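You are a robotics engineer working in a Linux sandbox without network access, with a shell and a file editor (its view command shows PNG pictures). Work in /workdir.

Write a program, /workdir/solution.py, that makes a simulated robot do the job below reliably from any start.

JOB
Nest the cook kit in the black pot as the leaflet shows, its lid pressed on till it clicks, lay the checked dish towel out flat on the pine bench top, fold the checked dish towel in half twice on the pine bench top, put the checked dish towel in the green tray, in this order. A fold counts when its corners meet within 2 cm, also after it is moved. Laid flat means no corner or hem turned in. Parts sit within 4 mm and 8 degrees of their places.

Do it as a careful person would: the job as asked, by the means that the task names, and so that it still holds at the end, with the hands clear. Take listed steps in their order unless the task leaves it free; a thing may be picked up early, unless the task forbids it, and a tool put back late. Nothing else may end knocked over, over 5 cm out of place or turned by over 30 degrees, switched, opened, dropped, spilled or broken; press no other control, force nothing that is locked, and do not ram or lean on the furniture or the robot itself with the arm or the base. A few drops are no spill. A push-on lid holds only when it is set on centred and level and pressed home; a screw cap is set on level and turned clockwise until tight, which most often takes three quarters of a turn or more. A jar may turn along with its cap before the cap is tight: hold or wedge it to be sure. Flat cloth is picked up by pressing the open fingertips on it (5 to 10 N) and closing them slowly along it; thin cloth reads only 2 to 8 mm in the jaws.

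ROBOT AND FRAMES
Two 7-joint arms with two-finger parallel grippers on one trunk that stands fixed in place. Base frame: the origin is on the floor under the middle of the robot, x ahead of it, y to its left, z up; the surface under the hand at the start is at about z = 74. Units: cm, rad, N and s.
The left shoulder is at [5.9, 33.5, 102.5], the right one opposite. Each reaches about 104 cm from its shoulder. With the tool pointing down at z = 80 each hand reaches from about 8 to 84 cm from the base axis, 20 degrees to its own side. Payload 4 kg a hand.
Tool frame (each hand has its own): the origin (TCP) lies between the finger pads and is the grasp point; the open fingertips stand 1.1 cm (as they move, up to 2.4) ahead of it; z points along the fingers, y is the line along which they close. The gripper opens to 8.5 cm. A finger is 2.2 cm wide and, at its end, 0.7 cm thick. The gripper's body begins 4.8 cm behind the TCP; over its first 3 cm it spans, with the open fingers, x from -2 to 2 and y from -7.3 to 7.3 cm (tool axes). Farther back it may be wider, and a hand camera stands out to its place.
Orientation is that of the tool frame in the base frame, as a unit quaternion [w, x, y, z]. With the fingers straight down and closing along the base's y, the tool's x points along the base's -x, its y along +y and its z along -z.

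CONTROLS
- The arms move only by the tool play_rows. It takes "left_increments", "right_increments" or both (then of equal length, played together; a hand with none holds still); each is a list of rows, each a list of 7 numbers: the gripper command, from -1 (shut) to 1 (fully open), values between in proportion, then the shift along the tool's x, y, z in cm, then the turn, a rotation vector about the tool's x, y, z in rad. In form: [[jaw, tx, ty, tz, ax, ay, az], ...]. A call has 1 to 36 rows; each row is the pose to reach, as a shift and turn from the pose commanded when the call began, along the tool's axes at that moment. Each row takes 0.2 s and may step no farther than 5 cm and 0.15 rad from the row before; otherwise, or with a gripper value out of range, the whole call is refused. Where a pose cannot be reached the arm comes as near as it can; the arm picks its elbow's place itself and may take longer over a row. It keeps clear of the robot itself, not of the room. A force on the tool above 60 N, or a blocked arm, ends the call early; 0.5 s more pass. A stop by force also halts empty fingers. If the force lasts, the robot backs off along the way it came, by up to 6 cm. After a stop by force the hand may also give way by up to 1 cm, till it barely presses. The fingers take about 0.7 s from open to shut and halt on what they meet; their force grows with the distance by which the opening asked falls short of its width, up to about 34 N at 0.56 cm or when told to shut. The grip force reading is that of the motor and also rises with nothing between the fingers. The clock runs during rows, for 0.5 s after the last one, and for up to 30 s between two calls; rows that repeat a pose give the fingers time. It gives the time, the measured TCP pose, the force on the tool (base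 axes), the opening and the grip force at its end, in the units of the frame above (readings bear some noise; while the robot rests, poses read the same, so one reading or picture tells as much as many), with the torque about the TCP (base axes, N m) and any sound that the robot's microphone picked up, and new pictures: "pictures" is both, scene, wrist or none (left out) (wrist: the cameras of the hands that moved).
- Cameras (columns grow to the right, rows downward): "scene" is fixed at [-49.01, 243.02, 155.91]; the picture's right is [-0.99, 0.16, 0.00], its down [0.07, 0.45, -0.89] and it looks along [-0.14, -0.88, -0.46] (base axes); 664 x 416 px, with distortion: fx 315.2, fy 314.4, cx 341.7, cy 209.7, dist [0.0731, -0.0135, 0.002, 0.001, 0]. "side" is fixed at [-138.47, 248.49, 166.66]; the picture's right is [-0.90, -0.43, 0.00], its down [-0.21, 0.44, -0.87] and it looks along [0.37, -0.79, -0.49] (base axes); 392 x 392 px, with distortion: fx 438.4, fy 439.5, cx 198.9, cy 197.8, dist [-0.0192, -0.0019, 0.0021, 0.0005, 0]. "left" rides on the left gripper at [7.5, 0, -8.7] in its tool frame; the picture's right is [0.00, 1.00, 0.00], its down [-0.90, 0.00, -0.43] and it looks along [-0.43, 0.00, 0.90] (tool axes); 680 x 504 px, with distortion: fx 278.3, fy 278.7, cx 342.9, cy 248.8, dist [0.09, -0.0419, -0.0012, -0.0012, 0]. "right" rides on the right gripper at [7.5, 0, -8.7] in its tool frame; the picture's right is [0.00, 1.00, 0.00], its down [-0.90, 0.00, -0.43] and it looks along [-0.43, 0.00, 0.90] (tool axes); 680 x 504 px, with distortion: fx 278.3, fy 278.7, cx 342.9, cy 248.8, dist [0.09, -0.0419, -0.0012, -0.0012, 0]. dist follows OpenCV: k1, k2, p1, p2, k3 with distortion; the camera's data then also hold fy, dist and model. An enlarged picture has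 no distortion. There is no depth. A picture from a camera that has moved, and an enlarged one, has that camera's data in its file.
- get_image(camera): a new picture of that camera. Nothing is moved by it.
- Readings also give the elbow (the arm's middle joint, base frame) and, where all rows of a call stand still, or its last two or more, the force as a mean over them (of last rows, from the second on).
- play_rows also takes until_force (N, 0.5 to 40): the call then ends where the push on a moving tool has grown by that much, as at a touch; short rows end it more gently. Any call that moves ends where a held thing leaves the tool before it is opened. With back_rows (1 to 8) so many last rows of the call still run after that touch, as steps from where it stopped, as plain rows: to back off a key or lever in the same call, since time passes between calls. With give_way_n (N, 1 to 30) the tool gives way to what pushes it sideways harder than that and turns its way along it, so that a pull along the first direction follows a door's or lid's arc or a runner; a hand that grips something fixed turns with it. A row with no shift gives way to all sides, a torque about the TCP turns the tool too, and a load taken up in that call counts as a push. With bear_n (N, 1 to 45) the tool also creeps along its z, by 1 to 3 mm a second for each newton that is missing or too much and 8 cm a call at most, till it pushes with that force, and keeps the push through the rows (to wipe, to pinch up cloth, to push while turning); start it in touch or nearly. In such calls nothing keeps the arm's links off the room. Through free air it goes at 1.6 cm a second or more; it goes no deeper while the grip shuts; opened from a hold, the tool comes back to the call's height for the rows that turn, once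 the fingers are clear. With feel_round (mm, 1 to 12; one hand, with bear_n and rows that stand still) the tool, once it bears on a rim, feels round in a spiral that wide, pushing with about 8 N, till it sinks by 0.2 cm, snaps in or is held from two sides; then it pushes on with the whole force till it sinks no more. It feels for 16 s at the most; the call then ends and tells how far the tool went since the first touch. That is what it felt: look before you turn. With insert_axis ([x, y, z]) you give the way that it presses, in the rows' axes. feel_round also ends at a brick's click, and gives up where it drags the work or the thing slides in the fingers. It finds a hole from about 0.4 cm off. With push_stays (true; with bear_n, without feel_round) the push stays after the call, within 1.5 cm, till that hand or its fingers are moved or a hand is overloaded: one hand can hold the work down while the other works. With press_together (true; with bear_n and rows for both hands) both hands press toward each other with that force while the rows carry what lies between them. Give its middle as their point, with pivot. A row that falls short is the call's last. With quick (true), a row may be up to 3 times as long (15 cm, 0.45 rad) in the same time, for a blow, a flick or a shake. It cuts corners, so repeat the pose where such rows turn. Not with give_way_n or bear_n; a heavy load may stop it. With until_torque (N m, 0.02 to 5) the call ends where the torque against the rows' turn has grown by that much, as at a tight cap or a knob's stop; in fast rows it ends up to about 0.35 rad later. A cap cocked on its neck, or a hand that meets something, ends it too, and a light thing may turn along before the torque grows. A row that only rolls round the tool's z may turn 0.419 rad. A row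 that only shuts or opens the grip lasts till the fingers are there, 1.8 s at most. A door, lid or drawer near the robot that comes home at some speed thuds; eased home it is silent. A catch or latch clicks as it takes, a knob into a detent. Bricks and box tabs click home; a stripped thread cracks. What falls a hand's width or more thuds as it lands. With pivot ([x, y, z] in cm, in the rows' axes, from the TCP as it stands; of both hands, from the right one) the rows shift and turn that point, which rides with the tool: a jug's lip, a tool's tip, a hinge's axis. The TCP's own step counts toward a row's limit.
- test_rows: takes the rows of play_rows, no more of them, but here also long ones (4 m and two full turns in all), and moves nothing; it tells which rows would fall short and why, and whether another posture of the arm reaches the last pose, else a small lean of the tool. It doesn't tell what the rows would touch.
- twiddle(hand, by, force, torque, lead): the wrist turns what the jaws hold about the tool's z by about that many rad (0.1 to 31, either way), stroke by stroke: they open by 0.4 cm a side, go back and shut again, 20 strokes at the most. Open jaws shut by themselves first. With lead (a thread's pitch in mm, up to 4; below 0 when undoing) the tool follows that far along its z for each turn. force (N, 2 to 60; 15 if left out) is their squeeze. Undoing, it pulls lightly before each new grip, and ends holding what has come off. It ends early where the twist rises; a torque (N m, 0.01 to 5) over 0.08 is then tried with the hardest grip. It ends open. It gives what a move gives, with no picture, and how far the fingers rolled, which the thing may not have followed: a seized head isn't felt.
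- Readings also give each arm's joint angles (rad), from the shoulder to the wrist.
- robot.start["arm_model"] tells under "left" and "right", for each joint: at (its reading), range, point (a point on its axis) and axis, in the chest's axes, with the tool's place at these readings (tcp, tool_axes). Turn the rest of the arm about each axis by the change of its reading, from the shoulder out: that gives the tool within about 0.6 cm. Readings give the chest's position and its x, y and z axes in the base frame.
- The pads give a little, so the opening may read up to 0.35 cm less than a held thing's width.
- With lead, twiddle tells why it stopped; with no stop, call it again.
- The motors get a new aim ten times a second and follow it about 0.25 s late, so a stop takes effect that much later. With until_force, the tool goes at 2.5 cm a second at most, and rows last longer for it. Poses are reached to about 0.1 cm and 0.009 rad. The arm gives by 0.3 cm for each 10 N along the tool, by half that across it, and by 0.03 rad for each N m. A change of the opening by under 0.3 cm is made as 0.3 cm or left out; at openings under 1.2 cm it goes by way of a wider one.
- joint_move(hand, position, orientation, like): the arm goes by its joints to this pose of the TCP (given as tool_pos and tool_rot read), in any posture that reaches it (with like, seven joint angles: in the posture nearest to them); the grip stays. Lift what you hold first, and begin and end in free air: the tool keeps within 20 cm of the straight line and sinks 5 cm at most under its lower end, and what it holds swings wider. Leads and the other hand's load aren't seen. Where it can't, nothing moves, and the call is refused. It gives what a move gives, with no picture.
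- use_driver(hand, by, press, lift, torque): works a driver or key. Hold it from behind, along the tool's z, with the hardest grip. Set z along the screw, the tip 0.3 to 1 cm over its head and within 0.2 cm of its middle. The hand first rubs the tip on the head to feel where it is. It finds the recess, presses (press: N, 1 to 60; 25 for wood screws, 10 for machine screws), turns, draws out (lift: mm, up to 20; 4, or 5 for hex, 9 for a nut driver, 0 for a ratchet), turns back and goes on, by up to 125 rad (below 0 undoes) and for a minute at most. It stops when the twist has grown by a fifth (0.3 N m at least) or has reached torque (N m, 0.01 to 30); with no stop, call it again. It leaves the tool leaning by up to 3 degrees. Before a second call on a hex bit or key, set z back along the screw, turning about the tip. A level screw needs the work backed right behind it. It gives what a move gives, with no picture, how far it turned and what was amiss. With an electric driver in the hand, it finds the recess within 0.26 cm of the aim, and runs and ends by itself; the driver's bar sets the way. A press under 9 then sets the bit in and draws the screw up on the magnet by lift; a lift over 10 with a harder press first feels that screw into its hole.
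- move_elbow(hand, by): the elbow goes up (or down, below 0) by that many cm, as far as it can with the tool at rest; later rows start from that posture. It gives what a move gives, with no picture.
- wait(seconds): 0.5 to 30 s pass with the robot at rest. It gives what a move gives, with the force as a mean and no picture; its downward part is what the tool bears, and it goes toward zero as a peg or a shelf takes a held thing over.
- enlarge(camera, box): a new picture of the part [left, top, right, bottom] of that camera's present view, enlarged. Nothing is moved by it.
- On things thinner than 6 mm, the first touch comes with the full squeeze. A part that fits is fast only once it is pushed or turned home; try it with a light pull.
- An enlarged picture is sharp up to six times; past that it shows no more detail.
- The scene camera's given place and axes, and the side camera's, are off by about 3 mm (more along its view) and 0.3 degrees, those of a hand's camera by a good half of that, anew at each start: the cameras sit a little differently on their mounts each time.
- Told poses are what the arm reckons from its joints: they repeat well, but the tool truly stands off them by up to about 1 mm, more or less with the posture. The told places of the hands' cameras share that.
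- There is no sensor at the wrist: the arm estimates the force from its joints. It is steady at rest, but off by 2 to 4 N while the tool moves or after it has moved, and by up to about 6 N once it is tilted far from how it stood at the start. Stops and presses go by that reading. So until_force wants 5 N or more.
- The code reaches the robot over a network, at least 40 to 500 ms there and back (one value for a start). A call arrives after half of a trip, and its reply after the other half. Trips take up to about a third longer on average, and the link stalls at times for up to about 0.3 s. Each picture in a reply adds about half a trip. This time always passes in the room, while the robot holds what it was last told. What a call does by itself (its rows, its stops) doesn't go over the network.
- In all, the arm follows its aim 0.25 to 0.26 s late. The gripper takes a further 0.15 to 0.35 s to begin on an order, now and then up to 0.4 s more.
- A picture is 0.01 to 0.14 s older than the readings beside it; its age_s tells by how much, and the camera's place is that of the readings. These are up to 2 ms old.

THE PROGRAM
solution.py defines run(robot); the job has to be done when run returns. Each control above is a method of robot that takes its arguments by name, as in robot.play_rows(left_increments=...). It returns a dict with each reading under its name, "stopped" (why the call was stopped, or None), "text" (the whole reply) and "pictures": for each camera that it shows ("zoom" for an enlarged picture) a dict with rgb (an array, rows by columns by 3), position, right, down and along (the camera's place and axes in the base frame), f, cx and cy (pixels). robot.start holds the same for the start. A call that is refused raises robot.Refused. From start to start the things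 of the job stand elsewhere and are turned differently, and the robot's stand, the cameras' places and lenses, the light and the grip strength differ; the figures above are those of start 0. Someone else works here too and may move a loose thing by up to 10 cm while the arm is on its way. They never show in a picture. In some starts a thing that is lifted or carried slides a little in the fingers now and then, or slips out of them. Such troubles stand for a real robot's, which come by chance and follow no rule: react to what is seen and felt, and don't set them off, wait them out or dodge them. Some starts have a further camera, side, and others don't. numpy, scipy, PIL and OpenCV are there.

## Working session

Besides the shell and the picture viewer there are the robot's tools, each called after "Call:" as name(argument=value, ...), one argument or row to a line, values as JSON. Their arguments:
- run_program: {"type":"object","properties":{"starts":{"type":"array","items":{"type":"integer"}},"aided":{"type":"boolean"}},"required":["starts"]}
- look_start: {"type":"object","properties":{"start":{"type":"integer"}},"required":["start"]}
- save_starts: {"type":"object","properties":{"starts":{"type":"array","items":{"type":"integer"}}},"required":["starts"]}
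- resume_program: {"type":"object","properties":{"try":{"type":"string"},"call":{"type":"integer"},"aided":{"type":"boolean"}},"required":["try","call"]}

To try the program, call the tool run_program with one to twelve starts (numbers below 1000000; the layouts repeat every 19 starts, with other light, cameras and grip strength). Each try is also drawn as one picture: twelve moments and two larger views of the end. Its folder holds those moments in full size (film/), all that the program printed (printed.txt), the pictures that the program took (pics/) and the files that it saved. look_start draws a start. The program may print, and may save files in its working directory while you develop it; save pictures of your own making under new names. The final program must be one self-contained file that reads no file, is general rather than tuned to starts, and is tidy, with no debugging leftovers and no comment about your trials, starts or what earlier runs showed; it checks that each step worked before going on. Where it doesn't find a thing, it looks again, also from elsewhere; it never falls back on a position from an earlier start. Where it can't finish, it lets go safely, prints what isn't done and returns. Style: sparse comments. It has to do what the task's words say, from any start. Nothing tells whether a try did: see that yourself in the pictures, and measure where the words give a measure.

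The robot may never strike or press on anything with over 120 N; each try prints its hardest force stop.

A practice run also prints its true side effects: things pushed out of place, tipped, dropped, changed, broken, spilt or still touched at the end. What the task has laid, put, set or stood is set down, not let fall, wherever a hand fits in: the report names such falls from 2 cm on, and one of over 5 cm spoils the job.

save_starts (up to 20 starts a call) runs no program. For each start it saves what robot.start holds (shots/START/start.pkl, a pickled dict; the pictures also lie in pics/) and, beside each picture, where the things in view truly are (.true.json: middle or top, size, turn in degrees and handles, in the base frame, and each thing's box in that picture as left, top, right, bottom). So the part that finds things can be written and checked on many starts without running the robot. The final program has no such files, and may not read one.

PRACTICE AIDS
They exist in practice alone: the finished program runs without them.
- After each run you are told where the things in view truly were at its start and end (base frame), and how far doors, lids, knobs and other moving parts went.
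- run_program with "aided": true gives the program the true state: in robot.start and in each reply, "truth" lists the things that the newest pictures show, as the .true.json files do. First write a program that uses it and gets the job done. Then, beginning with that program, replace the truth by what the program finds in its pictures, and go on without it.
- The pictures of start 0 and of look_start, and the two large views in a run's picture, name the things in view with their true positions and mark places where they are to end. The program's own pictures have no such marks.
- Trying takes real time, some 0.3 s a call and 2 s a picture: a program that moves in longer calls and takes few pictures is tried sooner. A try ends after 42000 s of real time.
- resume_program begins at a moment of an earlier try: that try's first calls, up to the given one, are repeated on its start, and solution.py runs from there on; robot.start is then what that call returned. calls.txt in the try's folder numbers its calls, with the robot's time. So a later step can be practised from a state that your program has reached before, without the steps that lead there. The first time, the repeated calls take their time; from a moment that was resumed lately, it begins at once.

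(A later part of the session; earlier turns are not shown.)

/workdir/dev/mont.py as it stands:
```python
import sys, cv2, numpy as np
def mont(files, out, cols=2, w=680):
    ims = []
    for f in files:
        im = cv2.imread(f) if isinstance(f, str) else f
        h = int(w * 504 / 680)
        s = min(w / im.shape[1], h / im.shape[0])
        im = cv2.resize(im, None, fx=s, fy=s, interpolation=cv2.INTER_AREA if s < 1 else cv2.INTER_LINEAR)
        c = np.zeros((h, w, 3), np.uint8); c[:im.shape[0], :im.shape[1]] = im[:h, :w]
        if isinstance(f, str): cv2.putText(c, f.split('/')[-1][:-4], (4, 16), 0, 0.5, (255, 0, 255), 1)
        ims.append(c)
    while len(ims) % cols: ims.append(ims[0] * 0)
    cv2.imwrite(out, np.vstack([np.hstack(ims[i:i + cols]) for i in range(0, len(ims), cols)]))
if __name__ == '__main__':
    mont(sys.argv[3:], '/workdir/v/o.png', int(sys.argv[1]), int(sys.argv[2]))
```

```bash
cd /workdir && cat src/g_towel.py; cat dev/t.py dev/dbg.py mk.sh
```

```text
# ---------------------------------------------------------------- the towel

# A pinch: where, the way its ridge runs, the opening, and the hand's turn and place later on.
Pinch = namedtuple('Pinch', 'place ridge gap stations slack lean', defaults=[(), 0.7, 0.0])


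class Towel:
    INSET = 3.0

    def __init__(self, arms, bench):
        self.arms, self.bench, self.fingers = arms, bench, Fingers(arms)
        self.place = bench.place
        self.obstacles = [(bench.pot, LID.radius, BOARD + LID.seat + 1.0), (bench.pot, 1.5, BOARD + 10.0)]

    # ------------------------------------------------------------ looking

    def cloth(self, hand, view, around=None):
        low, high = (self.place(-4, LANE + 10), self.place(56, -6)) if around is None else (around - 9, around + 9)
        return Cloth(view, self.bench.pine.setdefault(hand, pine_colour(view)), low, high, self.arms.width(hand))

    def park(self):
        self.arms.travel('left', within_reach('left', Pose(at(self.place(14, -18), 104), 2.4, OPEN)), 96)

    def look(self, target=None, height=130):
        """The towel from above, with both hands free."""
        self.park()
        target = self.place(25, 24) if target is None else target
        cloth = self.cloth('right', self.bench.look('right', target, height))
        towel(TAG[0])
        return cloth

    def in_lane(self, places, margin=2.5):
        out, right = (np.asarray(places) - self.place(0, 0)).T * vec(1, -1).reshape(2, *[1] * (np.ndim(places) - 1))
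        return (out > margin - 0.5) & (out < 50 - margin) & (right > margin) & (right < LANE - margin)

    # ------------------------------------------------------------ taking hold

    def pose_for(self, hand, pinch):
        yaw = least_twisted(hand, pinch.ridge, [(pinch.place, 0.0), *pinch.stations])
        lean = pinch.lean * np.cos(yaw - pinch.ridge)
        return pinch_pose(hand, pinch.place, yaw, pinch.gap, self.obstacles, pinch.slack, lean)

    def take(self, cloth, pinches, flat=True):
        """Pinch the cloth as it was seen; raises Upset if it has moved meanwhile or will not be held."""
        arms = self.arms
        poses = {hand: self.pose_for(hand, pinch) for hand, pinch in pinches.items()}
        if any(pose is None for pose in poses.values()):
            raise Upset('out of reach')
        arms.both(*[{hand: within_reach(hand, pose.shifted(z=rise)) for hand, pose in poses.items()} for rise in (16, 8)])
        for hand, pinch in pinches.items():
            near = self.cloth(hand, arms.look(hand), pinch.place)
            shift = near.shift_from(cloth, pinch.place) if flat else np.zeros(2)
            if shift is None or near.grid.read(widened(near.grid, near.mask, 1.5), pinch.place[None])[0] < 0.5:
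                raise Upset('moved')
            poses[hand] = poses[hand].shifted(*shift)
        for attempt in range(3):
            for hand in self.fingers.pinch(poses, 9 + attempt):
                del poses[hand]
            if not poses:
                return
            gap = max(pose.gap for pose in poses.values())
            self.fingers.spread(list(poses), gap)
            poses = {hand: pose.but(gap=gap + 0.6) for hand, pose in poses.items()}
        raise Upset('missed')

    def corner_pinch(self, corner, stations=()):
        inward = unit(corner.hems[0] + corner.hems[1])
        return Pinch(corner.tip + self.INSET * inward, angle_of(inward), 4.0, stations)

    def tip_pinch(self, cloth, outward, stations=()):
        """A pinch at the cloth's farthest tip this way."""
        points = cloth.points[self.in_lane(cloth.points, 1.0)]
        if len(points) < 200:
            raise Upset('not in view')
        tip = points[np.argmax(points @ outward)]
        inward = unit(points[np.linalg.norm(points - tip, axis=1) < 7].mean(0) - tip)
        return Pinch(tip + 2.6 * inward, angle_of(inward), 5.0, stations)

    def put_down(self):
        """Lay whatever is still held in the lane, and free both hands."""
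        arms, fingers = self.arms, self.fingers
        holders = [hand for hand in HANDS if fingers.holding(hand)]
        if holders and max(fingers.tip(hand)[2] for hand in holders) < BENCH + 2:
            fingers.spread(holders, 4.0)
            holders = []
        for hand in HANDS:
            if hand not in holders[-1:]:
                arms.jaws([hand], [OPEN])
                arms.travel(hand, within_reach(hand, Pose(at(self.place(18, 26 - 44 * SIDE[hand]), 108), np.pi, OPEN)), 96)
        for hand in holders[-1:]:
            start, end = self.place(24, 26 + 10 * SIDE[hand]), self.place(18, 26 - 16 * SIDE[hand])
            yaw = arms.pose(hand).yaw
            tips = at(fingers.tip(hand), 116), at(start, 122), at(end, BENCH + 8), at(end, BENCH + 2)
            for tip in tips:
                arms.move(hand, tip_pose(hand, tip, yaw, 0.0))
            arms.jaws([hand], [5.0] * 2)
            fingers.withdraw([hand], 14)

    # ------------------------------------------------------------ laying it flat

    def hand_over(self, holder):
        """Trail the hanging towel across the bench, take its last tip with the other hand, and stretch it."""
        arms, fingers, side = self.arms, self.fingers, SIDE[holder]
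        other = HANDS[holder == 'left']
        arms.travel(other, within_reach(other, Pose(at(self.place(22, 24 + 40 * side), 112), np.pi, OPEN)), 96)
        start, end = self.place(15, 24 + 8 * side), self.place(15, 23 - 39 * side)
        turn = wrap(np.pi / 2 - arms.pose(holder).yaw, 0.0, np.pi)
        if twist(holder, end, arms.pose(holder).yaw + turn) > 2.5:
            turn = 0.0
        fingers.lead(holder, at(fingers.tip(holder) * 0.5 + at(start, 0) * 0.5, 108), at(start, 127), turn=turn)
        arms.pause(0.8)
        fingers.lead(holder, at((start + end) / 2, 103), at(end, 96), step=2.5)
        TAG[0] = 'tip'
        cloth = self.cloth(other, self.bench.look(other, self.place(16, 26), 108))
        towel('tip')
        self.take(cloth, {other: self.tip_pinch(cloth, vec(0, -side))}, flat=False)
        fingers.carry(Line(at(self.place(20, 25.5), 108), np.pi / 2, 27.0))
        return fingers.stretch(norm(SIZE) - 6.5)

    def shake_out(self, cloth):
        """From any heap: get two opposite corners, then two neighbouring ones, and lay the towel by those."""
        arms, fingers = self.arms, self.fingers
        corners = [corner for corner in cloth.corners() if self.in_lane(corner.tip) and corner.flaw < 0.15]
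        pinches = [self.corner_pinch(corner) for corner in corners]
        pinches += [self.tip_pinch(cloth, heading(angle)) for angle in np.pi / 2 + self.random.normal(0, 0.4) + np.arange(6)]
        pinches = [pinch for pinch in pinches if self.pose_for('left', pinch) is not None]
        if not pinches:
            raise Upset('out of reach')
        arms.travel('right', within_reach('right', Pose(at(self.place(22, 64), 112), np.pi, OPEN)), 96)
        self.take(cloth, {'left': pinches[0]}, flat=False)
        for holder in ('left', 'right', 'left'):
            span = self.hand_over(holder)
            log('span', span); towel('stretched')
            if span > 45:
                break
            fingers.carry(fingers.line()._replace(span=26.0))
            arms.jaws([holder], [5.0] * 2)
        else:
            raise Upset('tangled')
        fingers.carry(Line(at(self.place(40, 25.5), 107), np.pi / 2, span - 0.5))
        arms.pause(0.8)
        fingers.carry(*[Line(at(self.place(out, 25.5), z), np.pi / 2, span - 0.5) for out, z in ((22, 87), (7, 79))], step=2.5)
        arms.jaws(['left'], [5.0] * 2)
        fingers.withdraw(['left'], 14)
        TAG[0] = 'tips'
        cloth = self.cloth('left', self.bench.look('left', self.place(26, 24), 112))
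        towel('tips')
        held, stations = fingers.tip('right')[:2], [(self.place(0, 6), 0.7), (self.place(36, 6), 0.7)]
        corners = [corner for corner in cloth.corners() if corner.tip[0] > held[0] + 12 and self.in_lane(corner.tip)]
        log('  tips', [c.flaw for c in corners])
        if corners:
            corner = min(corners, key=lambda c: c.flaw - 0.004 * norm(c.tip - held))
            pinch, hem = self.corner_pinch(corner, stations), np.argmax(np.array(corner.hems) @ (held - corner.tip))
        else:
            pinch = self.tip_pinch(cloth, vec(1, 0.2), stations)
            hem = int(norm(pinch.place - held) > 35)
        self.take(cloth, {'left': pinch}, flat=bool(corners))
        self.lay(hem, 1)

    def lay(self, hem, way):
        """Hang the towel from the held hem and draw it onto the bench, away from the robot (way 1) or toward it."""
        fingers = self.fingers
        right, depth = 4.5 + SIZE[hem] / 2, SIZE[1 - hem]

        def line(out, rise, span):
            return Line(at(self.place(out, right), BENCH + rise), np.pi / 2, span)

        fingers.carry(line(24, depth - 6, min(fingers.line().span, SIZE[hem] - 9)))
        span = fingers.stretch(SIZE[hem] - 6.3)
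        log('  lay', hem, way, span)
        if way > 0:
            end = depth - 3.5
            fingers.carry(line(12, depth + 2, span), line(-4, depth + 2, span), line(-4, depth - 7, span))
        else:
            end = 6.0
            fingers.carry(line(36, depth + 2, span), line(48, depth + 1, span))
            self.arms.pause(1.0)
        fingers.carry(line(end - 11 * way, 8, span), line(end - 2 * way, 2, span), line(end, 0.6, span + 0.3), step=2.0)
        fingers.spread(HANDS, 4.3, {hand: (2.5 * way, 2.2 * SIDE[hand]) for hand in HANDS})

    def best_hem(self, corners):
        """The two neighbouring corners to lay the towel by: (hem, way, pinches), or None."""
        options = []
        for a, b in permutations(corners, 2):
            for hem in (0, 1):
                along, length = unit(b.tip - a.tip), norm(b.tip - a.tip)
                inward = a.hems[1 - hem] + b.hems[1 - hem]
                if min(a.hems[hem] @ along, -b.hems[hem] @ along) < 0.8 or norm(inward) < 1.4 \
                        or not 0.72 < length / SIZE[hem] < 1.06:
                    continue
                way, turn = np.sign(across(along) @ -inward), wrap(np.pi / 2 - angle_of(-along))
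                stations = [(self.place(out, 6), turn) for out in (0, 40)], [(self.place(out, 38), turn) for out in (0, 40)]
                pinches = {hand: self.corner_pinch(*pair) for hand, pair in zip(HANDS, zip((a, b), stations))}
                if abs(turn) < (2.0 if way > 0 else 1.0) and all(
                        self.in_lane(pinch.place, 2.0) and self.pose_for(hand, pinch) for hand, pinch in pinches.items()):
                    cost = a.flaw + b.flaw + 0.03 * abs(turn) + 0.25 * (way < 0) + 0.12 * hem + self.random.normal(0, 0.02)
                    options.append((cost, hem, way, pinches))
        return min(options, key=lambda option: option[0])[1:] if options else None

    def lay_flat(self):
        """Lay the towel out until it lies flat with its long hems away from the robot."""
        self.random = np.random.default_rng(0)
        for attempt in range(24):
            TAG[0] = 'state'
            cloth = self.look()
            lattice, corners = cloth.lattice(), cloth.corners()
            log('  sees', lattice.shape[:2], np.isfinite(lattice[..., 0]).sum(), [c.flaw for c in corners])
            if lattice.shape[:2] == tuple(CHECKS):
                corners = [min([c for c in corners if norm(c.tip - spare.tip) < 2.5] + [spare], key=lambda c: c.flaw)
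                           for spare in sheet_corners(lattice)]
                faults = np.isnan(lattice[..., 0]).sum() + 2 * cloth.short_stubs(lattice)
                log('  faults', faults, cloth.short_stubs(lattice), [c.flaw for c in corners])
                if faults <= 3 and max(c.flaw for c in corners) < 0.16 + 0.01 * attempt and abs(corners[0].hems[1][0]) > 0.85:
                    return cloth, lattice
            try:
                choice = self.best_hem(corners)
                if choice:
                    self.take(cloth, choice[2])
                    self.lay(*choice[:2])
                else:
                    self.shake_out(cloth)
            except Upset as upset:
                log('UPSET', upset)
                self.put_down()
        raise Failed('the towel does not lie flat')

    # ------------------------------------------------------------ folding

    def fold(self, cloth, ends, gap, angle, way, middle, depth, tilt):
        """Lift the cloth by the two ends of its middle line and lay it down doubled, the crease at this angle."""
        arms, fingers = self.arms, self.fingers
        left, right = sorted(ends, key=lambda end: -end @ heading(angle))
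        ridge, span = angle_of(left - right), norm(left - right)
        turn, onward = wrap(angle - ridge), -way * across(heading(angle))
        self.take(cloth, {hand: Pinch(end, ridge, gap, [(middle, turn)], 0.15, float(fingers.splay(hand, 0.0, span)[0]))
                          for hand, end in zip(HANDS, (left, right))})
        here = fingers.line()

        def line(ahead, rise, lean=0.0):
            return Line(at(middle + onward * (ahead + depth / 2), BENCH + rise), angle, here.span, lean * way)

        fingers.carry(here._replace(middle=here.middle + vec(0, 0, depth - 2)), line(-depth - 6, depth + 3), step=2.5)
        arms.pause(1.0)
        fingers.carry(line(-depth - 6, depth - 1), line(-9, 4.5, tilt), line(-2, 1.2, tilt), line(0, 0.8 + 0.6 * tilt, tilt), step=1.5)
        towel('laid')
        arms.jaws(HANDS, [2.0] * 2)
        arms.both({hand: arms.pose(hand).shifted(*3.0 * onward) for hand in HANDS}, step=0.7)
        fingers.withdraw(HANDS)

    def fold_twice(self, cloth, lattice):
        TAG[0] = 'fold1'
        ends = [sheet_fit(lattice, (column, 5))[0] for column in (0, 8)]
        self.fold(cloth, ends, 4.5, np.radians(120), 1, self.place(27, 25), SIZE[1] / 2, VARIANT['tilt1'])
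        cloth = self.look(self.place(27, 25), 122)
        lattice = cloth.lattice()
        folds('fold1'); log('  sees', lattice.shape[:2], np.isfinite(lattice[..., 0]).sum())
        if lattice.shape[0] != 9 or lattice.shape[1] not in (5, 6):
            raise Upset('the first fold is askew')
        if (lattice[4, -1] - lattice[4, 0]) @ heading(np.radians(30)) < 0:
            lattice = lattice[:, ::-1]
        TAG[0] = 'fold2'
        ends = [sheet_fit(lattice, (4, row))[0] for row in (0.05, 4.45)]
        self.fold(cloth, ends, 6.0, np.radians(35), -1, self.place(25, 16), SIZE[0] / 2, VARIANT['tilt2'])
        cloth = self.look(self.place(25, 16), 112)
        folds('fold2')
        return cloth

    # ------------------------------------------------------------ into the tray

    def stow(self, cloth, tray):
        arms, fingers = self.arms, self.fingers
        TAG[0] = 'stow'
        centre, sides, degrees = cv2.minAreaRect(cloth.points.astype(np.float32))
        angle = wrap(np.radians(degrees), np.radians(125), np.pi / 2)
        depth = np.ptp(cloth.points @ heading(angle))
        log('  packet', sides, np.degrees(angle))
        goal = wrap(tray.turn, angle, np.pi / 2)
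        place = vec(*centre) + heading(angle) * (depth / 2 - VARIANT['inset'])
        self.take(cloth, {'right': Pinch(place, angle + VARIANT['ridge'], 6.0, [(tray.centre, goal - angle)], 0.15)})
        onward = heading(goal)
        fingers.lead('right', at(place, BENCH + 12), at(place, 98), step=2.0)
        fingers.lead('right', at(tray.centre - 10 * onward, 98), turn=goal - angle, step=2.5)
        arms.pause(1.0)
        fingers.lead('right', *[at(tray.centre + ahead * onward, z) for ahead, z in ((-10, 90.5), (3, 79.5), (7.5, 75.9))], step=1.2)
        arms.jaws(['right'], [1.5, 2.0, 3.0])
        fingers.withdraw(['right'])
        self.look(tray.centre, 112)
        folds('stowed')

def body(robot):
    a = Arms(robot)
    k = int(abs(robot.start['right_tool_pos'][0]) * 100)
    VARIANT.update(tilt1=(0.0, 0.3)[k % 2], tilt2=(0.0, 0.65)[k // 2 % 2], inset=(3.0, 4.0)[k // 4 % 2], ridge=np.pi / 2); log(VARIANT)
    a.square_up('left', camera_pose('left', (56, 24), 126, np.pi)); a.square_up('right', camera_pose('right', (56, -36), 126, np.pi))
    view = a.look('left'); pot = find_parts(view, [POT])['pot']
    b = Bench(a, pot); b.pine['left'] = pine_colour(view); TAG[0] = 'bench'
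    b.survey(); t = Towel(a, b); t.park(); b.clear_lane()
    cloth = t.fold_twice(*t.lay_flat())
    TAG[0] = 'tray'; tray = b.return_tray()
    t.stow(cloth, tray)

run = spied(body)

# ================================================================ development hooks
import pickle, traceback, os, time as _time
KEEP, TRUTH, TAG = [], {}, ['']

class Spy:
    def __init__(s, robot):
        s._r = robot; s.Refused = robot.Refused; s.start = robot.start; s.now = dict(robot.start); s._note(robot.start); s.n = 0
    def _note(s, r):
        for t in r.get('truth') or []: TRUTH[t['name']] = t
        if 'left_tool_pos' in r: s.now = {k: v for k, v in r.items() if k not in ('pictures', 'truth', 'arm_model')}
        if r.get('pictures'):
            pics = {k: dict(p, rgb=cv2.imencode('.png', np.ascontiguousarray(p['rgb']))[1]) for k, p in r['pictures'].items() if k not in ('scene', 'side')}
            KEEP.append({'pictures': pics, 'truth': r.get('truth'), 'last': s.now, 'tag': TAG[0]})
        for x in (r.get('text') or '').split('\n'):
            if 'out of reach' in x or 'heard' in x or ('stopped' in x and 'force on the tool changed' not in x): log('   !!', x[:170])
        return r
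    def __getattr__(s, name):
        f = getattr(s._r, name)
        def call(**kw):
            s.n += name != 'test_rows'
            return s._note(f(**kw)) if name != 'test_rows' else f(**kw)
        return call

SPY, LOG = [None], []
def log(*a):
    s = SPY[0]
    def f(v):
        if isinstance(v, (np.ndarray, list, tuple)):
            try: return str(np.round(np.array(v, float), 2).tolist())
            except Exception: return str(v)
        return f'{v:.2f}' if isinstance(v, (float, np.floating)) else str(v)
    LOG.append((f"[{s.n} {s.now.get('time', 0):.0f}s p{len(KEEP) - 1}] " if s else '') + ' '.join(f(v) for v in a))

def spied(body):
    def run(robot):
        SPY[0] = Spy.__new__(Spy); SPY[0].n = 0; SPY[0].now = {}; SPY[0].__init__(robot)
        try:
            body(SPY[0])
        except Exception:
            log(traceback.format_exc()); print(traceback.format_exc().strip().split('\n')[-1][-200:])
        finally:
            pickle.dump(KEEP, open('keep.pkl', 'wb')); open('log.txt', 'w').write('\n'.join(LOG) + '\n')
    return run

TRUE_NAME = {'pot': 'black billy pot', 'windscreen ring': 'windscreen ring', 'brass dish': 'brass dish', 'can stove': 'purple can stove', 'flame cover': 'orange flame cover', 'fuel measure': 'white fuel measure', 'lid': 'billy lid'}
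def T(part): return np.array(TRUTH.get(TRUE_NAME[part.name], {}).get('centre', [np.nan] * 3)[:2])
def TZ(part): return TRUTH.get(TRUE_NAME[part.name], {}).get('centre', [np.nan] * 3)[2] - part.height / 2
def towel(tag=''):
    t = TRUTH['checked dish towel']; C = np.array(t['own_corners'])
    log(tag, 'towel', ' '.join('%.0f,%.0f,%.1f' % (c[0], c[1], c[2] - 74) for c in C), t['lies_open'], 'top %.1f' % (t['top_z'] - 74), 'sides', ' '.join('%.1f' % norm(C[i] - C[i - 1]) for i in range(4))); return C
def folds(tag):
    C = np.array(TRUTH['checked dish towel']['own_corners'])
    D = {(i, j): norm(C[i] - C[j]) for i in range(4) for j in range(i)}
    near = sorted(D.values())
    if tag == 'fold1': log('RESULT', tag, '%.1f %.1f' % tuple(near[:2]), 'dz %.1f' % np.ptp(C[:, 2]))
    else: log('RESULT', tag, 'max %.1f' % near[-1], 'xy', np.round(C[np.argsort(C[:, 2])] - C.mean(0), 1).tolist())
VARIANT = {}
cd /workdir; cat src/*.py dev/dbg.py ${1:-dev/t.py} > solution.py; python3 -c "import ast;ast.parse(open('solution.py').read())"
```

```bash
cd /workdir && ls runs | tail -5; ls runs/037*; cat runs/037_start5/log.txt | cut -c1-220; cat dev/tops.py dev/see.py dev/keep.py dev/lib.py dev/brief.sh
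```

```text
034_start0
035_start0
036_start0
037_start10
037_start5
runs/037_start10:
calls.txt
film
film.png
keep.pkl
log.txt
pics
printed.txt
solution.py

runs/037_start5:
calls.txt
film
film.png
keep.pkl
log.txt
pics
printed.txt
solution.py
[0 0s p0] {'tilt1': 0.3, 'tilt2': 0.65, 'inset': 3.0, 'ridge': 1.5707963267948966}
[5 21s p2] bench 20.00 6.61 1.03 0.36
[8 27s p3]   tray [41.82, -48.38] [28.85, 28.9] 16.86 true [41.6, -48.5, 74.4] -73.00
[11 34s p3]   rim 0.28 31.20
[16 44s p4]   tray [37.1, -61.8] [29.2, 29.0] 0.00 true [37.0, -61.8, 74.4] -90.00
[19 49s p5] state towel 56,-27,0.1 53,-17,0.1 62,0,0.1 63,-17,0.6 0.19 top 7.1 sides 12.4 10.6 20.0 17.3
[19 49s p5]   sees [2.0, 1.0] 2 [0.17, 0.22]
[27 74s p6]   pinched l 0.48/7
[28 78s p6]   pinched l 0.36/36
[35 95s p7] tip towel 38,-18,0.4 32,-1,0.1 36,24,20.7 32,9,1.7 0.32 top 23.6 sides 27.8 18.0 32.3 24.1
[42 114s p8]   pinched r 0.32/4
[43 117s p8]   pinched r 0.24/34
[46 127s p8] span 49.75
[46 127s p8] stretched towel 40,-47,35.5 41,-23,11.9 41,7,32.8 40,-11,11.9 0.12 top 36.3 sides 42.9 33.5 37.1 27.9
[53 144s p9] tips towel 28,-47,6.5 47,-24,1.7 25,6,0.7 47,-12,0.2 0.50 top 7.3 sides 40.7 30.3 37.0 28.7
[53 144s p9]   tips [0.06, 0.16]
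[55 148s p10]   shift [0.0, 0.0] 0.97
[60 159s p10]   pinched l 0.16/36
[62 164s p10]   lay 1 1 36.93
[72 191s p11] state towel 57,-41,1.2 23,-41,0.1 23,2,0.1 57,-1,0.1 0.96 top 1.3 sides 39.7 34.6 42.6 34.3
[72 191s p11]   sees [9.0, 11.0] 98 [0.09, 0.1, 0.11]
[72 191s p11]   faults 1 0 [0.1, 0.11, 0.09, 0.27]
[75 200s p12]   shift [-0.3, -0.15] 0.99
[76 200s p13]   shift [-0.3, -0.45] 0.95
[81 215s p13]   pinched l 0.24/36 r 0.24/15
[84 222s p13]   lay 0 1.00 29.34
[94 250s p14] state towel 62,1,0.3 57,-33,0.3 20,-35,-0.4 20,-0,0.8 0.94 top 1.4 sides 42.4 34.4 37.0 35.2
[94 250s p14]   sees [9.0, 11.0] 92 [0.12, 0.13, 0.13, 0.17]
[94 250s p14]   faults 21 7 [0.27, 0.13, 0.12, 0.17]
[96 256s p15]   shift [-0.15, -0.3] 0.99
[97 256s p16]   shift [-0.3, 0.0] 0.98
[102 272s p16]   pinched l 0.28/15 r 0.04/1
[110 290s p16]   pinched r 0.16/36
[112 295s p16]   lay 0 1.00 29.31
[122 325s p17] state towel 64,3,0.7 58,-32,0.6 21,-33,0.0 21,2,0.7 0.95 top 1.6 sides 43.1 34.7 37.2 35.1
[122 325s p17]   sees [9.0, 11.0] 93 [0.09, 0.11, 0.13, 0.14]
[122 325s p17]   faults 18 6 [0.27, 0.11, 0.09, 0.13]
[124 330s p18]   shift [-0.3, -0.15] 0.97
[125 330s p19]   shift [-0.45, -0.15] 0.98
[130 346s p19]   pinched l 0.00/29 r 0.28/8
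[131 349s p19]   pinched l 0.00/29 r 0.24/26
[139 370s p19]   pinched l 0.16/35
[142 378s p19]   lay 1 1.00 37.29
[152 404s p20] state towel 56,-41,0.8 22,-39,0.1 22,4,0.1 57,3,0.3 0.99 top 0.8 sides 43.3 35.0 43.3 34.9
[152 404s p20]   sees [9.0, 11.0] 99 [0.1, 0.1, 0.11, 0.11]
[152 404s p20]   faults 0 0 [0.11, 0.11, 0.1, 0.1]
[154 409s p21]   shift [-0.15, -0.15] 0.97
[155 409s p22]   shift [-0.3, 0.0] 0.99
[160 426s p22]   pinched l 0.24/14 r 0.24/6
[161 428s p22]   pinched l 0.24/28 r 0.20/30
[164 435s p22]   lay 0 1.00 29.38
[174 467s p23] state towel 20,-34,0.1 21,1,-0.8 64,2,0.7 63,-32,0.6 0.99 top 0.7 sides 42.9 34.8 42.9 34.9
[174 467s p23]   sees [9.0, 11.0] 99 [0.09, 0.11, 0.13, 0.14]
[174 467s p23]   faults 2 1 [0.11, 0.13, 0.09, 0.14]
[176 473s p24]   shift [-0.3, -0.15] 0.99
[177 473s p25]   shift [0.0, -0.3] 0.97
[182 485s p25]   pinched l 0.24/36 r 0.24/36
[186 498s p25] laid towel 48,-39,0.4 31,-8,0.7 31,-6,1.4 48,-38,0.1 0.50 top 2.3 sides 1.3 35.0 1.8 35.1
[192 509s p26] fold1 towel 48,-39,0.4 31,-8,0.7 31,-6,1.3 48,-38,0.1 0.51 top 1.6 sides 1.3 35.1 1.6 35.1
[192 509s p26] RESULT fold1 1.3 1.6 dz 1.2
[192 509s p26]   sees [9.0, 5.0] 45
[194 514s p27]   shift [-0.3, -0.15] 0.93
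[195 514s p28]   shift [-0.3, 0.0] 1.00
[200 532s p28]   pinched l 0.36/36 r 0.36/36
[204 543s p28] laid towel 40,-21,1.5 39,-16,0.7 44,-20,0.1 40,-20,0.4 0.26 top 3.5 sides 1.6 4.7 6.4 3.3
[210 556s p29] fold2 towel 40,-20,1.7 39,-16,0.6 44,-20,0.1 40,-20,0.4 0.27 top 2.5 sides 1.7 4.6 6.3 3.3
[210 556s p29] RESULT fold2 max 6.3 xy [[2.9, -1.3, -0.6], [-0.4, -0.4, -0.3], [-1.6, 3.1, -0.1], [-0.9, -1.3, 1.0]]
[212 560s p30]   tray [37.1, -62.0] [29.2, 29.0] 0.00 true [37.0, -61.8, 74.4] -90.00
[215 567s p30]   rim 0.32 31.00
[220 574s p31]   tray [41.78, -48.43] [28.82, 28.84] 16.77 true [41.5, -48.5, 74.4] -73.00
[220 574s p31]   packet [22.4, 20.05] 126.30
[222 578s p32]   shift [-0.3, -0.6] 0.94
[227 589s p32]   pinched r 0.32/36
[238 615s p33] stow towel 33,-56,1.8 38,-53,0.9 37,-58,0.6 34,-56,0.5 0.23 top 5.1 sides 1.6 5.3 4.3 3.6
[238 615s p33] RESULT stowed max 5.3 xy [[-1.4, -0.3, -0.4], [1.8, -1.9, -0.3], [2.1, 2.4, -0.0], [-2.4, -0.3, 0.9]]
"""Rectified views of a run's pictures: tops.py RUN [cols] [first] [last] [x0 x1 y0 y1]"""
import os
exec(open('/workdir/dev/lib.py').read())
def top(e, box=(16, 80, -55, 10), cell=0.2, marks=True):
    cam = next(iter(e['pictures'])); v = View(pic(e, cam))
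    g = Grid((box[0], box[2]), (box[1], box[3]), cell)
    c, seen = v.sample(g.points(74.2)); im = bgr(c * seen[..., None])
    for p in tr(e).get('checked dish towel', {}).get('own_corners', []) if marks else []:
        i = g.index(p); cv2.circle(im, (int(i[1]), int(i[0])), 3, (0, 0, 255), 1)
    return np.ascontiguousarray(im[::-1, ::-1])
def sheet(ims, cols, out='/workdir/v/o.png'):
    h = max(i.shape[0] for i in ims); w = max(i.shape[1] for i in ims)
    ims = [np.pad(i, ((0, h - i.shape[0] + 2), (0, w - i.shape[1] + 2), (0, 0))) for i in ims]
    while len(ims) % cols: ims.append(ims[0] * 0)
    cv2.imwrite(out, np.vstack([np.hstack(ims[i:i + cols]) for i in range(0, len(ims), cols)]))
def label(im, text):
    cv2.putText(im, text, (3, 13), 0, 0.45, (255, 0, 255), 1); return im
if __name__ == '__main__':
    A = sys.argv[1:]
    R = sorted(os.listdir('/workdir/runs'))[-1] if A[0] == '-' else A[0]
    K = load(R); lo, hi = (int(A[2]), int(A[3])) if len(A) > 3 else (0, 999)
    box = tuple(map(float, A[4:8])) if len(A) > 7 else (16, 80, -55, 10)
    cell = float(A[8]) if len(A) > 8 else 0.25
    sheet([label(top(e, box, cell), f'{i} {e["tag"]}') for i, e in enumerate(K) if lo <= i <= hi and e['tag']], int(A[1]))
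"""Draw what Cloth sees: see.py cols RUN:i,j,k ..."""
exec(open('/workdir/dev/tops.py').read().split("if __name__")[0])
import time
def analyse(e, box=(16, 80, -55, 4)):
    cam = next(iter(e['pictures'])); v = View(pic(e, cam))
    return v, Cloth(v, pine_colour(v), (box[0], box[2]), (box[1], box[3]), e['last'][cam + '_finger_gap'])
def draw(v, c, e=None, scale=1.3):
    g = c.grid; im = bgr(v.sample(g.points(74.3))[0] * (0.5 + 0.5 * c.seen[..., None]))
    im = cv2.resize(im, None, fx=scale, fy=scale)
    P = lambda xy: tuple(int(t) for t in ((g.index(xy) + 0.5) * scale)[::-1])
    cs, _ = cv2.findContours(cv2.resize(c.mask.astype(np.uint8), None, fx=scale, fy=scale), cv2.RETR_EXTERNAL, cv2.CHAIN_APPROX_NONE); cv2.drawContours(im, cs, -1, (0, 255, 255), 1)
    for xy in c.crossings()[0]: cv2.circle(im, P(xy), 2, (0, 0, 0), -1)
    L = c.lattice()
    for xy in L.reshape(-1, 2):
        if np.isfinite(xy[0]): cv2.circle(im, P(xy), 2, (0, 255, 0), -1)
    K = c.corners()
    for k in K:
        cv2.line(im, P(k.tip), P(k.tip + 4 * k.hems[0]), (0, 0, 255), 1); cv2.line(im, P(k.tip), P(k.tip + 6 * k.hems[1]), (255, 0, 255), 1)
    for p in (tr(e).get('checked dish towel', {}).get('own_corners', []) if e else []): cv2.circle(im, P(np.array(p)), 4, (255, 255, 255), 1)
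    im = np.ascontiguousarray(im[::-1, ::-1]); h, w = im.shape[:2]
    for k in K:
        x, y = P(k.tip); cv2.putText(im, '%d' % (k.flaw * 100), (w - x + 3, h - y + 4), 0, 0.45, (0, 0, 200), 1)
    return im, '%dx%d n%d a%d' % (*L.shape[:2], np.isfinite(L[..., 0]).sum(), c.area)
if __name__ == '__main__':
    ims = []
    for a in sys.argv[2:]:
        R, I = a.split(':'); R = [d for d in os.listdir('/workdir/runs') if d.startswith(R)][0] if '_' not in R else R; K = load(R)
        for i in eval('[' + I + ']'):
            v, c = analyse(K[i]); im, t = draw(v, c, K[i]); ims.append(label(im, f'{R[:3]}:{i} {t}'))
    sheet(ims, int(sys.argv[1]))
import pickle, cv2, numpy as np, sys
sys.path.insert(0, '/workdir/dev')
from mont import mont
def load(run):
    K = pickle.load(open(f'/workdir/runs/{run}/keep.pkl', 'rb'))
    return K
def pic(e, cam=None):
    p = e['pictures'][cam or next(iter(e['pictures']))]
    return dict(p, rgb=cv2.imdecode(p['rgb'], 1)) if p['rgb'].ndim < 3 else p
def tr(e):
    return {t['name']: t for t in e['truth'] or []}
def bgr(p, text=None):
    im = np.ascontiguousarray(np.clip(p['rgb'] if isinstance(p, dict) else p, 0, 255).astype(np.uint8)[..., ::-1])
    if text: cv2.putText(im, text, (4, 18), 0, 0.6, (255, 0, 255), 2)
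    return im
def show(ims, cols=4, w=480):
    mont(ims, '/workdir/v/o.png', cols, w)
import glob, sys
sys.path.insert(0, '/workdir/dev')
exec(''.join(open(f).read() for f in sorted(glob.glob('/workdir/src/*.py'))))
from keep import *
def log(*a): pass
TAG = ['']
cd /workdir; date; cut -d']' -f2- runs/${1:-$(ls runs | tail -1)}/log.txt | sed 's/towel.* \([01]\.[0-9][0-9]\) top/\1 top/' | tr '\n' ' ' | sed 's/\(sides[ 0-9.]*\)/\1\n/g'
```

```bash
cd /workdir && cat src/c_kit.py; cat dev/t_kit.py
```

```text
# ---------------------------------------------------------------- the cook kit

BOARD = BENCH + 0.9

# A mark is a ring (height, outer and inner radius) whose tint must pass from `low` to `high`.
Mark = namedtuple('Mark', 'z outer inner tint low high')
# A grip: depth of the fingertips under the top, then the openings to enter, to hold and as held.
Grip = namedtuple('Grip', 'depth entry hold width')
Part = namedtuple('Part', 'name height radius rim_z rim_radius bright seat grip marks')

POT = Part('pot', 7.8, 5.0, 7.8, 5.0, False, 0.0, None,
           [Mark(7.8, 4.9, 4.2, LIGHT, -0.6, -1.0), Mark(7.8, 4.9, 4.2, BLUE, -0.02, 0.08)])
RING = Part('windscreen ring', 5.6, 4.65, 5.6, 4.57, True, 0.3, Grip(1.65, 5.4, 6.9, 6.4),
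            [Mark(5.6, 4.7, 4.45, LIGHT, -1.15, -0.8), Mark(5.6, 3.8, -1, BLUE, 0.16, 0.08),
             Mark(5.6, 3.8, -1, BLUE, -0.25, -0.12), Mark(5.6, 3.8, -1, RED, 0.2, 0.1)])
DISH = Part('brass dish', 2.0, 3.85, 2.0, 3.8, False, 0.3, Grip(0.45, 4.6, 6.1, 5.7),
            [Mark(2.0, 3.3, -1, BLUE, 0.02, -0.15), Mark(2.0, 3.3, -1, RED, 0.3, 0.2)])
STOVE = Part('can stove', 4.5, 2.9, 4.5, 2.35, False, 0.5, Grip(0.55, 5.8, 4.4, 4.75),
             [Mark(4.5, 2.0, -1, RED, 0.1, 0.0), Mark(4.5, 2.0, -1, BLUE, 0.0, 0.08),
              Mark(3.9, 2.85, 2.55, LIGHT, -0.35, -0.6), Mark(3.9, 2.85, 2.55, BLUE, 0.06, 0.16),
              Mark(3.9, 2.85, 2.55, RED, -0.12, -0.03)])
COVER = Part('flame cover', 3.6, 3.25, 2.0, 3.2, False, 3.0, Grip(1.3, 3.0, 0.0, 1.37),
             [Mark(2.0, 2.9, 1.5, RED, 0.1, 0.2), Mark(2.0, 2.9, 1.5, BLUE, 0.15, 0.05)])
MEASURE = Part('fuel measure', 1.6, 1.4, 1.6, 1.4, False, 5.2, Grip(1.0, 4.2, 2.4, 2.77),
               [Mark(1.6, 1.1, -1, LIGHT, -0.5, -0.1), Mark(1.6, 1.1, -1, RED, 0.12, 0.02),
                Mark(1.6, 1.1, -1, BLUE, -0.02, 0.08), Mark(1.6, 2.6, 2.0, BLUE, 0.2, 0.1)])
LID = Part('lid', 2.8, 5.2, 0.9, 5.2, False, 7.1, Grip(1.5, 4.0, 0.0, 2.15),
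           [Mark(2.8, 0.8, -1, RED, 0.3, 0.55), Mark(0.9, 4.6, 2.5, BLUE, 0.0, 0.1)])
NESTING = (RING, DISH, STOVE, COVER, MEASURE, LID)


def likeness(view, pine, grid, part, foot):
    """For each cell, how well the picture shows this part standing there at height `foot`."""
    points = grid.points(foot + part.rim_z)
    colours, seen = view.sample(points)
    score = np.maximum(circle_evidence(grid, colours, seen, part.rim_radius), 0)
    for mark in part.marks:
        layer = tints(view.sample(grid.points(foot + mark.z))[0], pine)[..., mark.tint]
        score *= ramp(grid.ring_mean(layer, mark.outer, mark.inner), mark.low, mark.high)
    return score


def shows(view, part, place, foot):
    """The best place for the part within 2 cm of this one, and its likeness there."""
    grid = Grid(place - 9, place + 9, 0.1)
    return grid.peak(likeness(view, pine_colour(view), grid, part, foot) * (grid.distance(place) < 2))


def find_parts(view, parts, known=()):
    """Where the picture shows these parts, by name; `known` holds (place, radius) of other things."""
    grid = Grid((20, -14), (82, 58), 0.14)
    pine = pine_colour(view)
    scores = {part.name: likeness(view, pine, grid, part, BOARD) for part in parts}
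    taken, found, left = list(known), {}, list(parts)
    while left:
        for part in left:
            for place, radius in taken:
                scores[part.name][grid.distance(place) < radius + part.radius - 1.0] = 0
        part = max(left, key=lambda p: scores[p.name].max())
        place, score = grid.peak(scores[part.name])
        if score < 0.3:
            break
        found[part.name] = place
        taken = [(place, part.radius)]
        left.remove(part)
    return found


def hand_outline(gap):
    """Points on the outside of the fingers, body and camera, in the tool's axes."""
    tip = tip_ahead(gap)
    rings = [(1.1, gap / 2 + 0.7, tip), (1.1, gap / 2 + 1.4, tip - 1.2), (1.5, gap / 2 + 3.1, tip - 4.2), (2.0, 7.3, -4.8)]
    fingers = [(x * i, y * j, z) for x, y, z in rings for i in (-1, 1) for j in (-1, -0.7, 0.7, 1)]
    camera = [(x, y, -6.0) for x in (4.0, 7.0, 10.0) for y in (-2.5, 0.0, 2.5)]
    return np.array(fingers + camera)


def clearance(pose, obstacles):
    """Least distance from the hand to upright cylinders given as (place, radius, top)."""
    points = pose.p + hand_outline(pose.gap) @ pose.matrix.T
    room = 9.0
    for place, radius, top in obstacles:
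        beside = np.linalg.norm(points[:, :2] - place, axis=1) - radius
        room = min(room, np.maximum(beside, points[:, 2] - top).min())
    return room


def swung(pose, yaw):
    """The pose turned about the vertical, lean and all."""
    turn = yaw - pose.yaw
    return pose.but(yaw=yaw, lean=np.cos(turn) * np.asarray(pose.lean) + np.sin(turn) * across(pose.lean))


class Kit:
    """Nests the cook kit with the left hand."""

    hand = 'left'
    CLEAR = 91.0
    CARRY = BOARD + POT.height + 1.3
    VIEW = 20.0
    LOOKOUTS = [((56, 24), 126, 0.0), ((52, 12), 120, -0.4), ((64, 34), 122, 0.3), ((44, 18), 120, 1.2),
                ((50, 36), 120, -1.4), ((60, 4), 124, 0.0)]

    def __init__(self, arms):
        self.arms = arms
        self.places = {}
        self.dish_offset = np.zeros(2)

    @property
    def pot(self):
        return self.places[POT.name]

    def survey(self, wanted, loose):
        """Look over the bench from one place after another until the wanted part is found."""
        for xy, height, turn in self.LOOKOUTS:
            self.arms.travel(self.hand, camera_pose(self.hand, xy, height, np.pi + turn), self.CLEAR + 5)
            found = find_parts(self.arms.look(self.hand), [POT, *loose])
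            self.places.update(found)
            if wanted.name in found:
                return True
        return False

    def view_from_above(self, part, place, foot, yaw, gap=OPEN):
        camera = place - heading(yaw) * 0.3 * part.radius
        self.arms.travel(self.hand, camera_pose(self.hand, camera, foot + part.rim_z + self.VIEW, yaw, gap), self.CLEAR)
        return self.arms.look(self.hand)

    @staticmethod
    def rim(view, part, place, foot, reach=0.5, spread=0.0):
        z = foot + part.rim_z
        return fit_circle(view, place, z, part.rim_radius, reach, spread, part.bright and view.origin[2] > z + 16)

    def calibrate(self):
        """Find the camera's mounting error from two opposite views of the pot."""
        for _ in range(4):
            fits = []
            for turn in (-np.pi / 2, np.pi / 2):
                view = self.view_from_above(POT, self.pot, BOARD, easy_yaw(self.hand, self.pot) + turn)
                fits.append(self.rim(view, POT, self.pot, BOARD, 0.9, 0.16))
            if min(fit.support for fit in fits) > 0.5 and norm(fits[0].centre - fits[1].centre) < 1.6:
                middle = (fits[0].centre + fits[1].centre) / 2
                rise = self.VIEW * (POT.radius / np.mean([fit.radius for fit in fits]) - 1)
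                self.arms.mount[self.hand] += self.arms.matrix(self.hand).T @ at(middle - fits[1].centre, rise)
                self.places[POT.name] = middle
                return
            self.survey(POT, NESTING)
        raise Failed('the pot is not found')

    def grip_pose(self, part, place, foot, loose):
        """The grip that keeps farthest from the other parts and leaves the camera a free view."""
        obstacles = [(self.places[other.name], other.radius, BOARD + other.height) for other in (POT, *loose)
                     if other is not part and other.name in self.places and norm(self.places[other.name] - place) > 1]
        z = foot + part.height - part.grip.depth + tip_ahead(part.grip.width)

        def merit(pose):
            sight = [place - heading(pose.yaw) * step for step in (3, 5, 7)]
            hidden = any(norm(point - spot) < radius + 1 and top > foot + part.rim_z + 2
                         for point in sight for spot, radius, top in obstacles)
            strain = max(twist(self.hand, xy, pose.yaw) for xy in (place, self.pot))
            crosswise = abs(np.dot(pose.lean, across(heading(pose.yaw))))
            return min(clearance(pose, obstacles), 1.5) - 0.5 * hidden - 0.1 * strain - 9 * (strain > 2.3) - 30 * crosswise

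        yaws = easy_yaw(self.hand, place) + np.arange(-22, 23) * 0.1
        return max((within_reach(self.hand, Pose(at(place, z), yaw, part.grip.entry)) for yaw in yaws), key=merit)

    def locate(self, part, loose):
        """Place and foot height of a loose part, measured from straight above."""
        for _ in range(4):
            if part.name in self.places:
                place = self.places[part.name]
                yaw = self.grip_pose(part, place, BOARD, loose).yaw
                view = self.view_from_above(part, place, BOARD, yaw, part.grip.entry)
                place, score = shows(view, part, place, BOARD)
                fit, foot = max(((self.rim(view, part, place, foot), foot) for foot in (BOARD, BENCH)),
                                key=lambda pair: pair[0].support + 0.1 * (pair[1] == BOARD))
                log('locate', part.name, fit.centre - T(part), fit.support, foot, score)
                if fit.support > 0.42 and score > 0.1:
                    self.places[part.name] = fit.centre
                    return fit.centre, foot
            self.places.pop(part.name, None)
            if not self.survey(part, loose):
                break
        return None

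    def holds(self, part, drop):
        """Whether the part sits in the fingers as gripped, its foot `drop` under the TCP."""
        if part.grip.hold < part.grip.entry:
            log('  width', self.arms.width(self.hand), self.arms.squeeze(self.hand))
            return abs(self.arms.width(self.hand) - part.grip.width) < 0.3
        tcp = self.arms.pose(self.hand).p
        fit = self.rim(self.arms.look(self.hand), part, tcp[:2], tcp[2] - drop, 0.7)
        log('  holds', fit.centre - tcp[:2], fit.support, 'true', T(part) - tcp[:2], TZ(part) - tcp[2] + drop)
        return fit.support > 0.35 and norm(fit.centre - tcp[:2]) < 0.7

    def let_go(self, part):
        inside = part.grip.hold > part.grip.entry
        self.arms.jaws([self.hand], [self.arms.width(self.hand) + (-1.0 if inside else 0.7)] * 2)
        here = self.arms.pose(self.hand)
        self.arms.move(self.hand, here.shifted(z=2), here.but(p=at(here.p, self.CLEAR)), step=2.5)

    def lower(self, pose, reserve=0.6):
        """Go down until something is touched; returns how far above the pose the hand stands."""
        self.arms.move(self.hand, pose.shifted(z=-reserve), step=0.5, until_force=5)
        return self.arms.pose(self.hand).p[2] - pose.p[2]

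    def take(self, part, place, foot, loose):
        """Grip the part and lift it; returns the grip's pose, or None."""
        arms, hand = self.arms, self.hand
        grip = self.grip_pose(part, place, foot, loose)
        hover = grip.shifted(z=part.grip.depth + 1.2)
        arms.travel(hand, grip.but(p=at(place, max(hover.p[2], 87.5))), self.CLEAR)
        arms.move(hand, hover, step=1.0, until_force=8)
        fit = self.rim(arms.look(hand), part, place, foot, 0.7)
        log('  hover', fit.centre - place, fit.support, 'true', T(part) - place, 'yaw', grip.yaw, grip.lean)
        if fit.support < 0.35 or norm(fit.centre - place) > 0.7 or self.lower(grip, 0.0) > 0.3:
            arms.move(hand, grip.but(p=at(place, self.CLEAR)))
            return None
        arms.jaws([hand], [part.grip.hold] * 2)
        grip = grip.but(gap=part.grip.hold)
        arms.move(hand, grip.shifted(z=1.0), step=0.5)
        arms.move(hand, grip.shifted(z=self.CARRY - foot), step=2.5)
        return grip

    def set_back(self, part, grip):
        """Return a badly held part to where it was taken, and let go."""
        self.arms.travel(self.hand, grip.shifted(z=4.0), self.arms.pose(self.hand).p[2], step=2.5)
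        self.lower(grip)
        self.let_go(part)

    def tilt_in(self, over, drop):
        """Dip one side of the ring into the pot first, so that the pot's rim guides it."""
        way = -heading(over.yaw)

        def dipped(shift, height, tilt):
            foot = at(self.pot + way * shift, BOARD + POT.height + height)
            return over.but(p=foot + drop * at(-way * np.sin(tilt), np.cos(tilt)), lean=np.add(over.lean, way * tilt))

        self.arms.move(self.hand, dipped(0.35, 1.3, 0.16))
        return self.arms.move(self.hand, dipped(0.35, 0.15, 0.16), dipped(-0.2, 0.15, 0.16), dipped(-0.15, -0.1, 0.08),
                              dipped(-0.1, -0.7, 0.0), dipped(0.0, -1.5, 0.0), step=0.3, until_force=7)

    def centre_dish(self, seated):
        """Push the dish to the middle with the stove that hangs in it."""
        way = -unit(self.dish_offset)
        yaw = wrap(angle_of(way), easy_yaw(self.hand, self.pot), np.pi)
        low = swung(seated, yaw).shifted(z=0.7)
        self.arms.move(self.hand, low.shifted(z=self.CARRY - BOARD - 1.2))
        self.lower(low, 0.0)
        self.arms.move(self.hand, low.shifted(*way * 0.8), low, step=0.2)
        return swung(seated, yaw)

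    def press_lid(self, seated):
        """Press the lid home, trying a little to each side if it will not click."""
        for shift in [(0, 0), *(0.17 * heading(angle) for angle in np.arange(6) * np.pi / 3)]:
            aim = seated.shifted(*shift)
            self.arms.move(self.hand, aim.shifted(z=1.3), step=1.0)
            self.arms.sounds.clear()
            high = self.lower(aim)
            log('  lid', high, T(LID) - T(POT), TZ(LID))
            for force in (22, 34, 45) if high < 0.45 else ():
                self.arms.jaws([self.hand], [seated.gap] * 10, bear_n=force)
                if any('snap' in sound or 'click' in sound for sound in self.arms.sounds):
                    return True
            self.arms.move(self.hand, self.arms.pose(self.hand).shifted(z=1.5), step=0.5)
        return False

    def put_in(self, part, grip, drop):
        """Carry the held part to the pot and seat it; False if it has to be taken anew."""
        arms, hand = self.arms, self.hand
        over = grip.but(p=at(self.pot, self.CARRY + drop))
        if not self.holds(part, drop) or arms.move(hand, over.shifted(*4.5 * heading(over.yaw)), step=2.5):
            return False
        fit = self.rim(arms.look(hand), POT, self.pot, BOARD, 0.7)
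        log('  pot', fit.centre - self.pot, fit.support, 'true', T(POT) - self.pot)
        if fit.support < 0.33:
            self.places.pop(POT.name)
            return False
        if arms.move(hand, over, step=1.5) or not self.holds(part, drop):
            return False
        arms.settle(hand, over)
        seated = over.shifted(z=BOARD + part.seat - self.CARRY)
        if part is LID:
            return self.press_lid(seated)
        if part is RING and self.tilt_in(over, drop):
            arms.move(hand, over)
            return False
        if part is STOVE and norm(self.dish_offset) > 0.2:
            seated = self.centre_dish(seated)
        high = self.lower(seated)
        log('  lowered', high)
        if part is DISH:
            arms.move(hand, arms.pose(hand).shifted(z=0.25))
        elif high > 0.7:
            arms.move(hand, over)
            return False
        return True

    def offset_in_pot(self, view, part):
        foot = BOARD + part.seat
        if part is LID or part in (COVER, MEASURE) and shows(view, part, self.pot, foot)[1] < 0.3:
            return None
        fit = self.rim(view, part, self.pot, foot, min(4.9 - part.radius, 1.6))
        if part in (DISH, STOVE):
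            dish = fit_circle(view, self.pot, BOARD + 1.3, 3.7, 0.8, 0.3)
            self.dish_offset = (dish.centre - self.pot) * (dish.support > 0.55)
            fit = dish if part is DISH else fit
        log('  inspect', 'pot', self.pot - T(POT), 'part', fit.centre - self.pot, fit.support, 'true', T(part) - T(POT), TZ(part) - foot, 'dish', self.dish_offset, T(DISH) - T(POT))
        return fit.centre - self.pot if fit.support > (0.55 if part is DISH else 0.45) else None

    def inspect(self, part, loose):
        """Measure the pot from above; returns the part's offset in it, or None if it is not seen there."""
        for _ in range(3):
            if POT.name in self.places:
                view = self.view_from_above(POT, self.pot, BOARD, easy_yaw(self.hand, self.pot))
                if part is LID and shows(view, LID, self.pot, BOARD + LID.seat)[1] > 0.3:
                    return np.zeros(2)
                pot = self.rim(view, POT, self.pot, BOARD, 0.8)
                if pot.support > 0.45:
                    self.places[POT.name] = pot.centre
                    return self.offset_in_pot(view, part)
            self.survey(POT, loose)
        raise Failed('the pot is not found')

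    def nest(self, part, loose):
        source = self.locate(part, loose)
        for _ in range(7):
            if source is None:
                break
            TAG[0] = part.name
            grip = self.take(part, *source, loose)
            placed = grip is not None and self.put_in(part, grip, grip.p[2] - source[1])
            if placed:
                self.let_go(part)
            elif grip is not None:
                self.set_back(part, grip)
            offset = self.inspect(part, loose) if grip is not None else None
            if offset is None or part is LID and not placed:
                source = self.locate(part, loose)
            elif part is DISH or norm(offset) < 0.27 and (part is not STOVE or norm(self.dish_offset) < 0.27):
                return
            else:
                source = self.pot + offset, BOARD + part.seat
        raise Failed(f'the {part.name} is not nested')

    def run(self):
        if not self.survey(POT, NESTING):
            raise Failed('the pot is not found')
        self.calibrate()
        for index, part in enumerate(NESTING):
            self.nest(part, NESTING[index:])

def body(robot):
    a = Arms(robot)
    for h, xy in (('left', (56, 24)), ('right', (56, -36))):
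        a.square_up(h, camera_pose(h, xy, 126, np.pi))
    TAG[0] = 'bench'; a.look('right'); TAG[0] = 'overview'; a.look('left'); TAG[0] = ''
    k = Kit(a); k.run(); log('mount', a.mount['left'])
    print('ok')

run = spied(body)
```

```bash
cd /workdir && python3 dev/tops.py 037_start5 3 11 26 14 72 -50 10 0.15 && python3 -c "
import cv2;print(cv2.imread('v/o.png').shape)"; python3 dev/see.py 3 037_start5:11,14,17,20,23,26
```

```text
(2334, 1206, 3)
```

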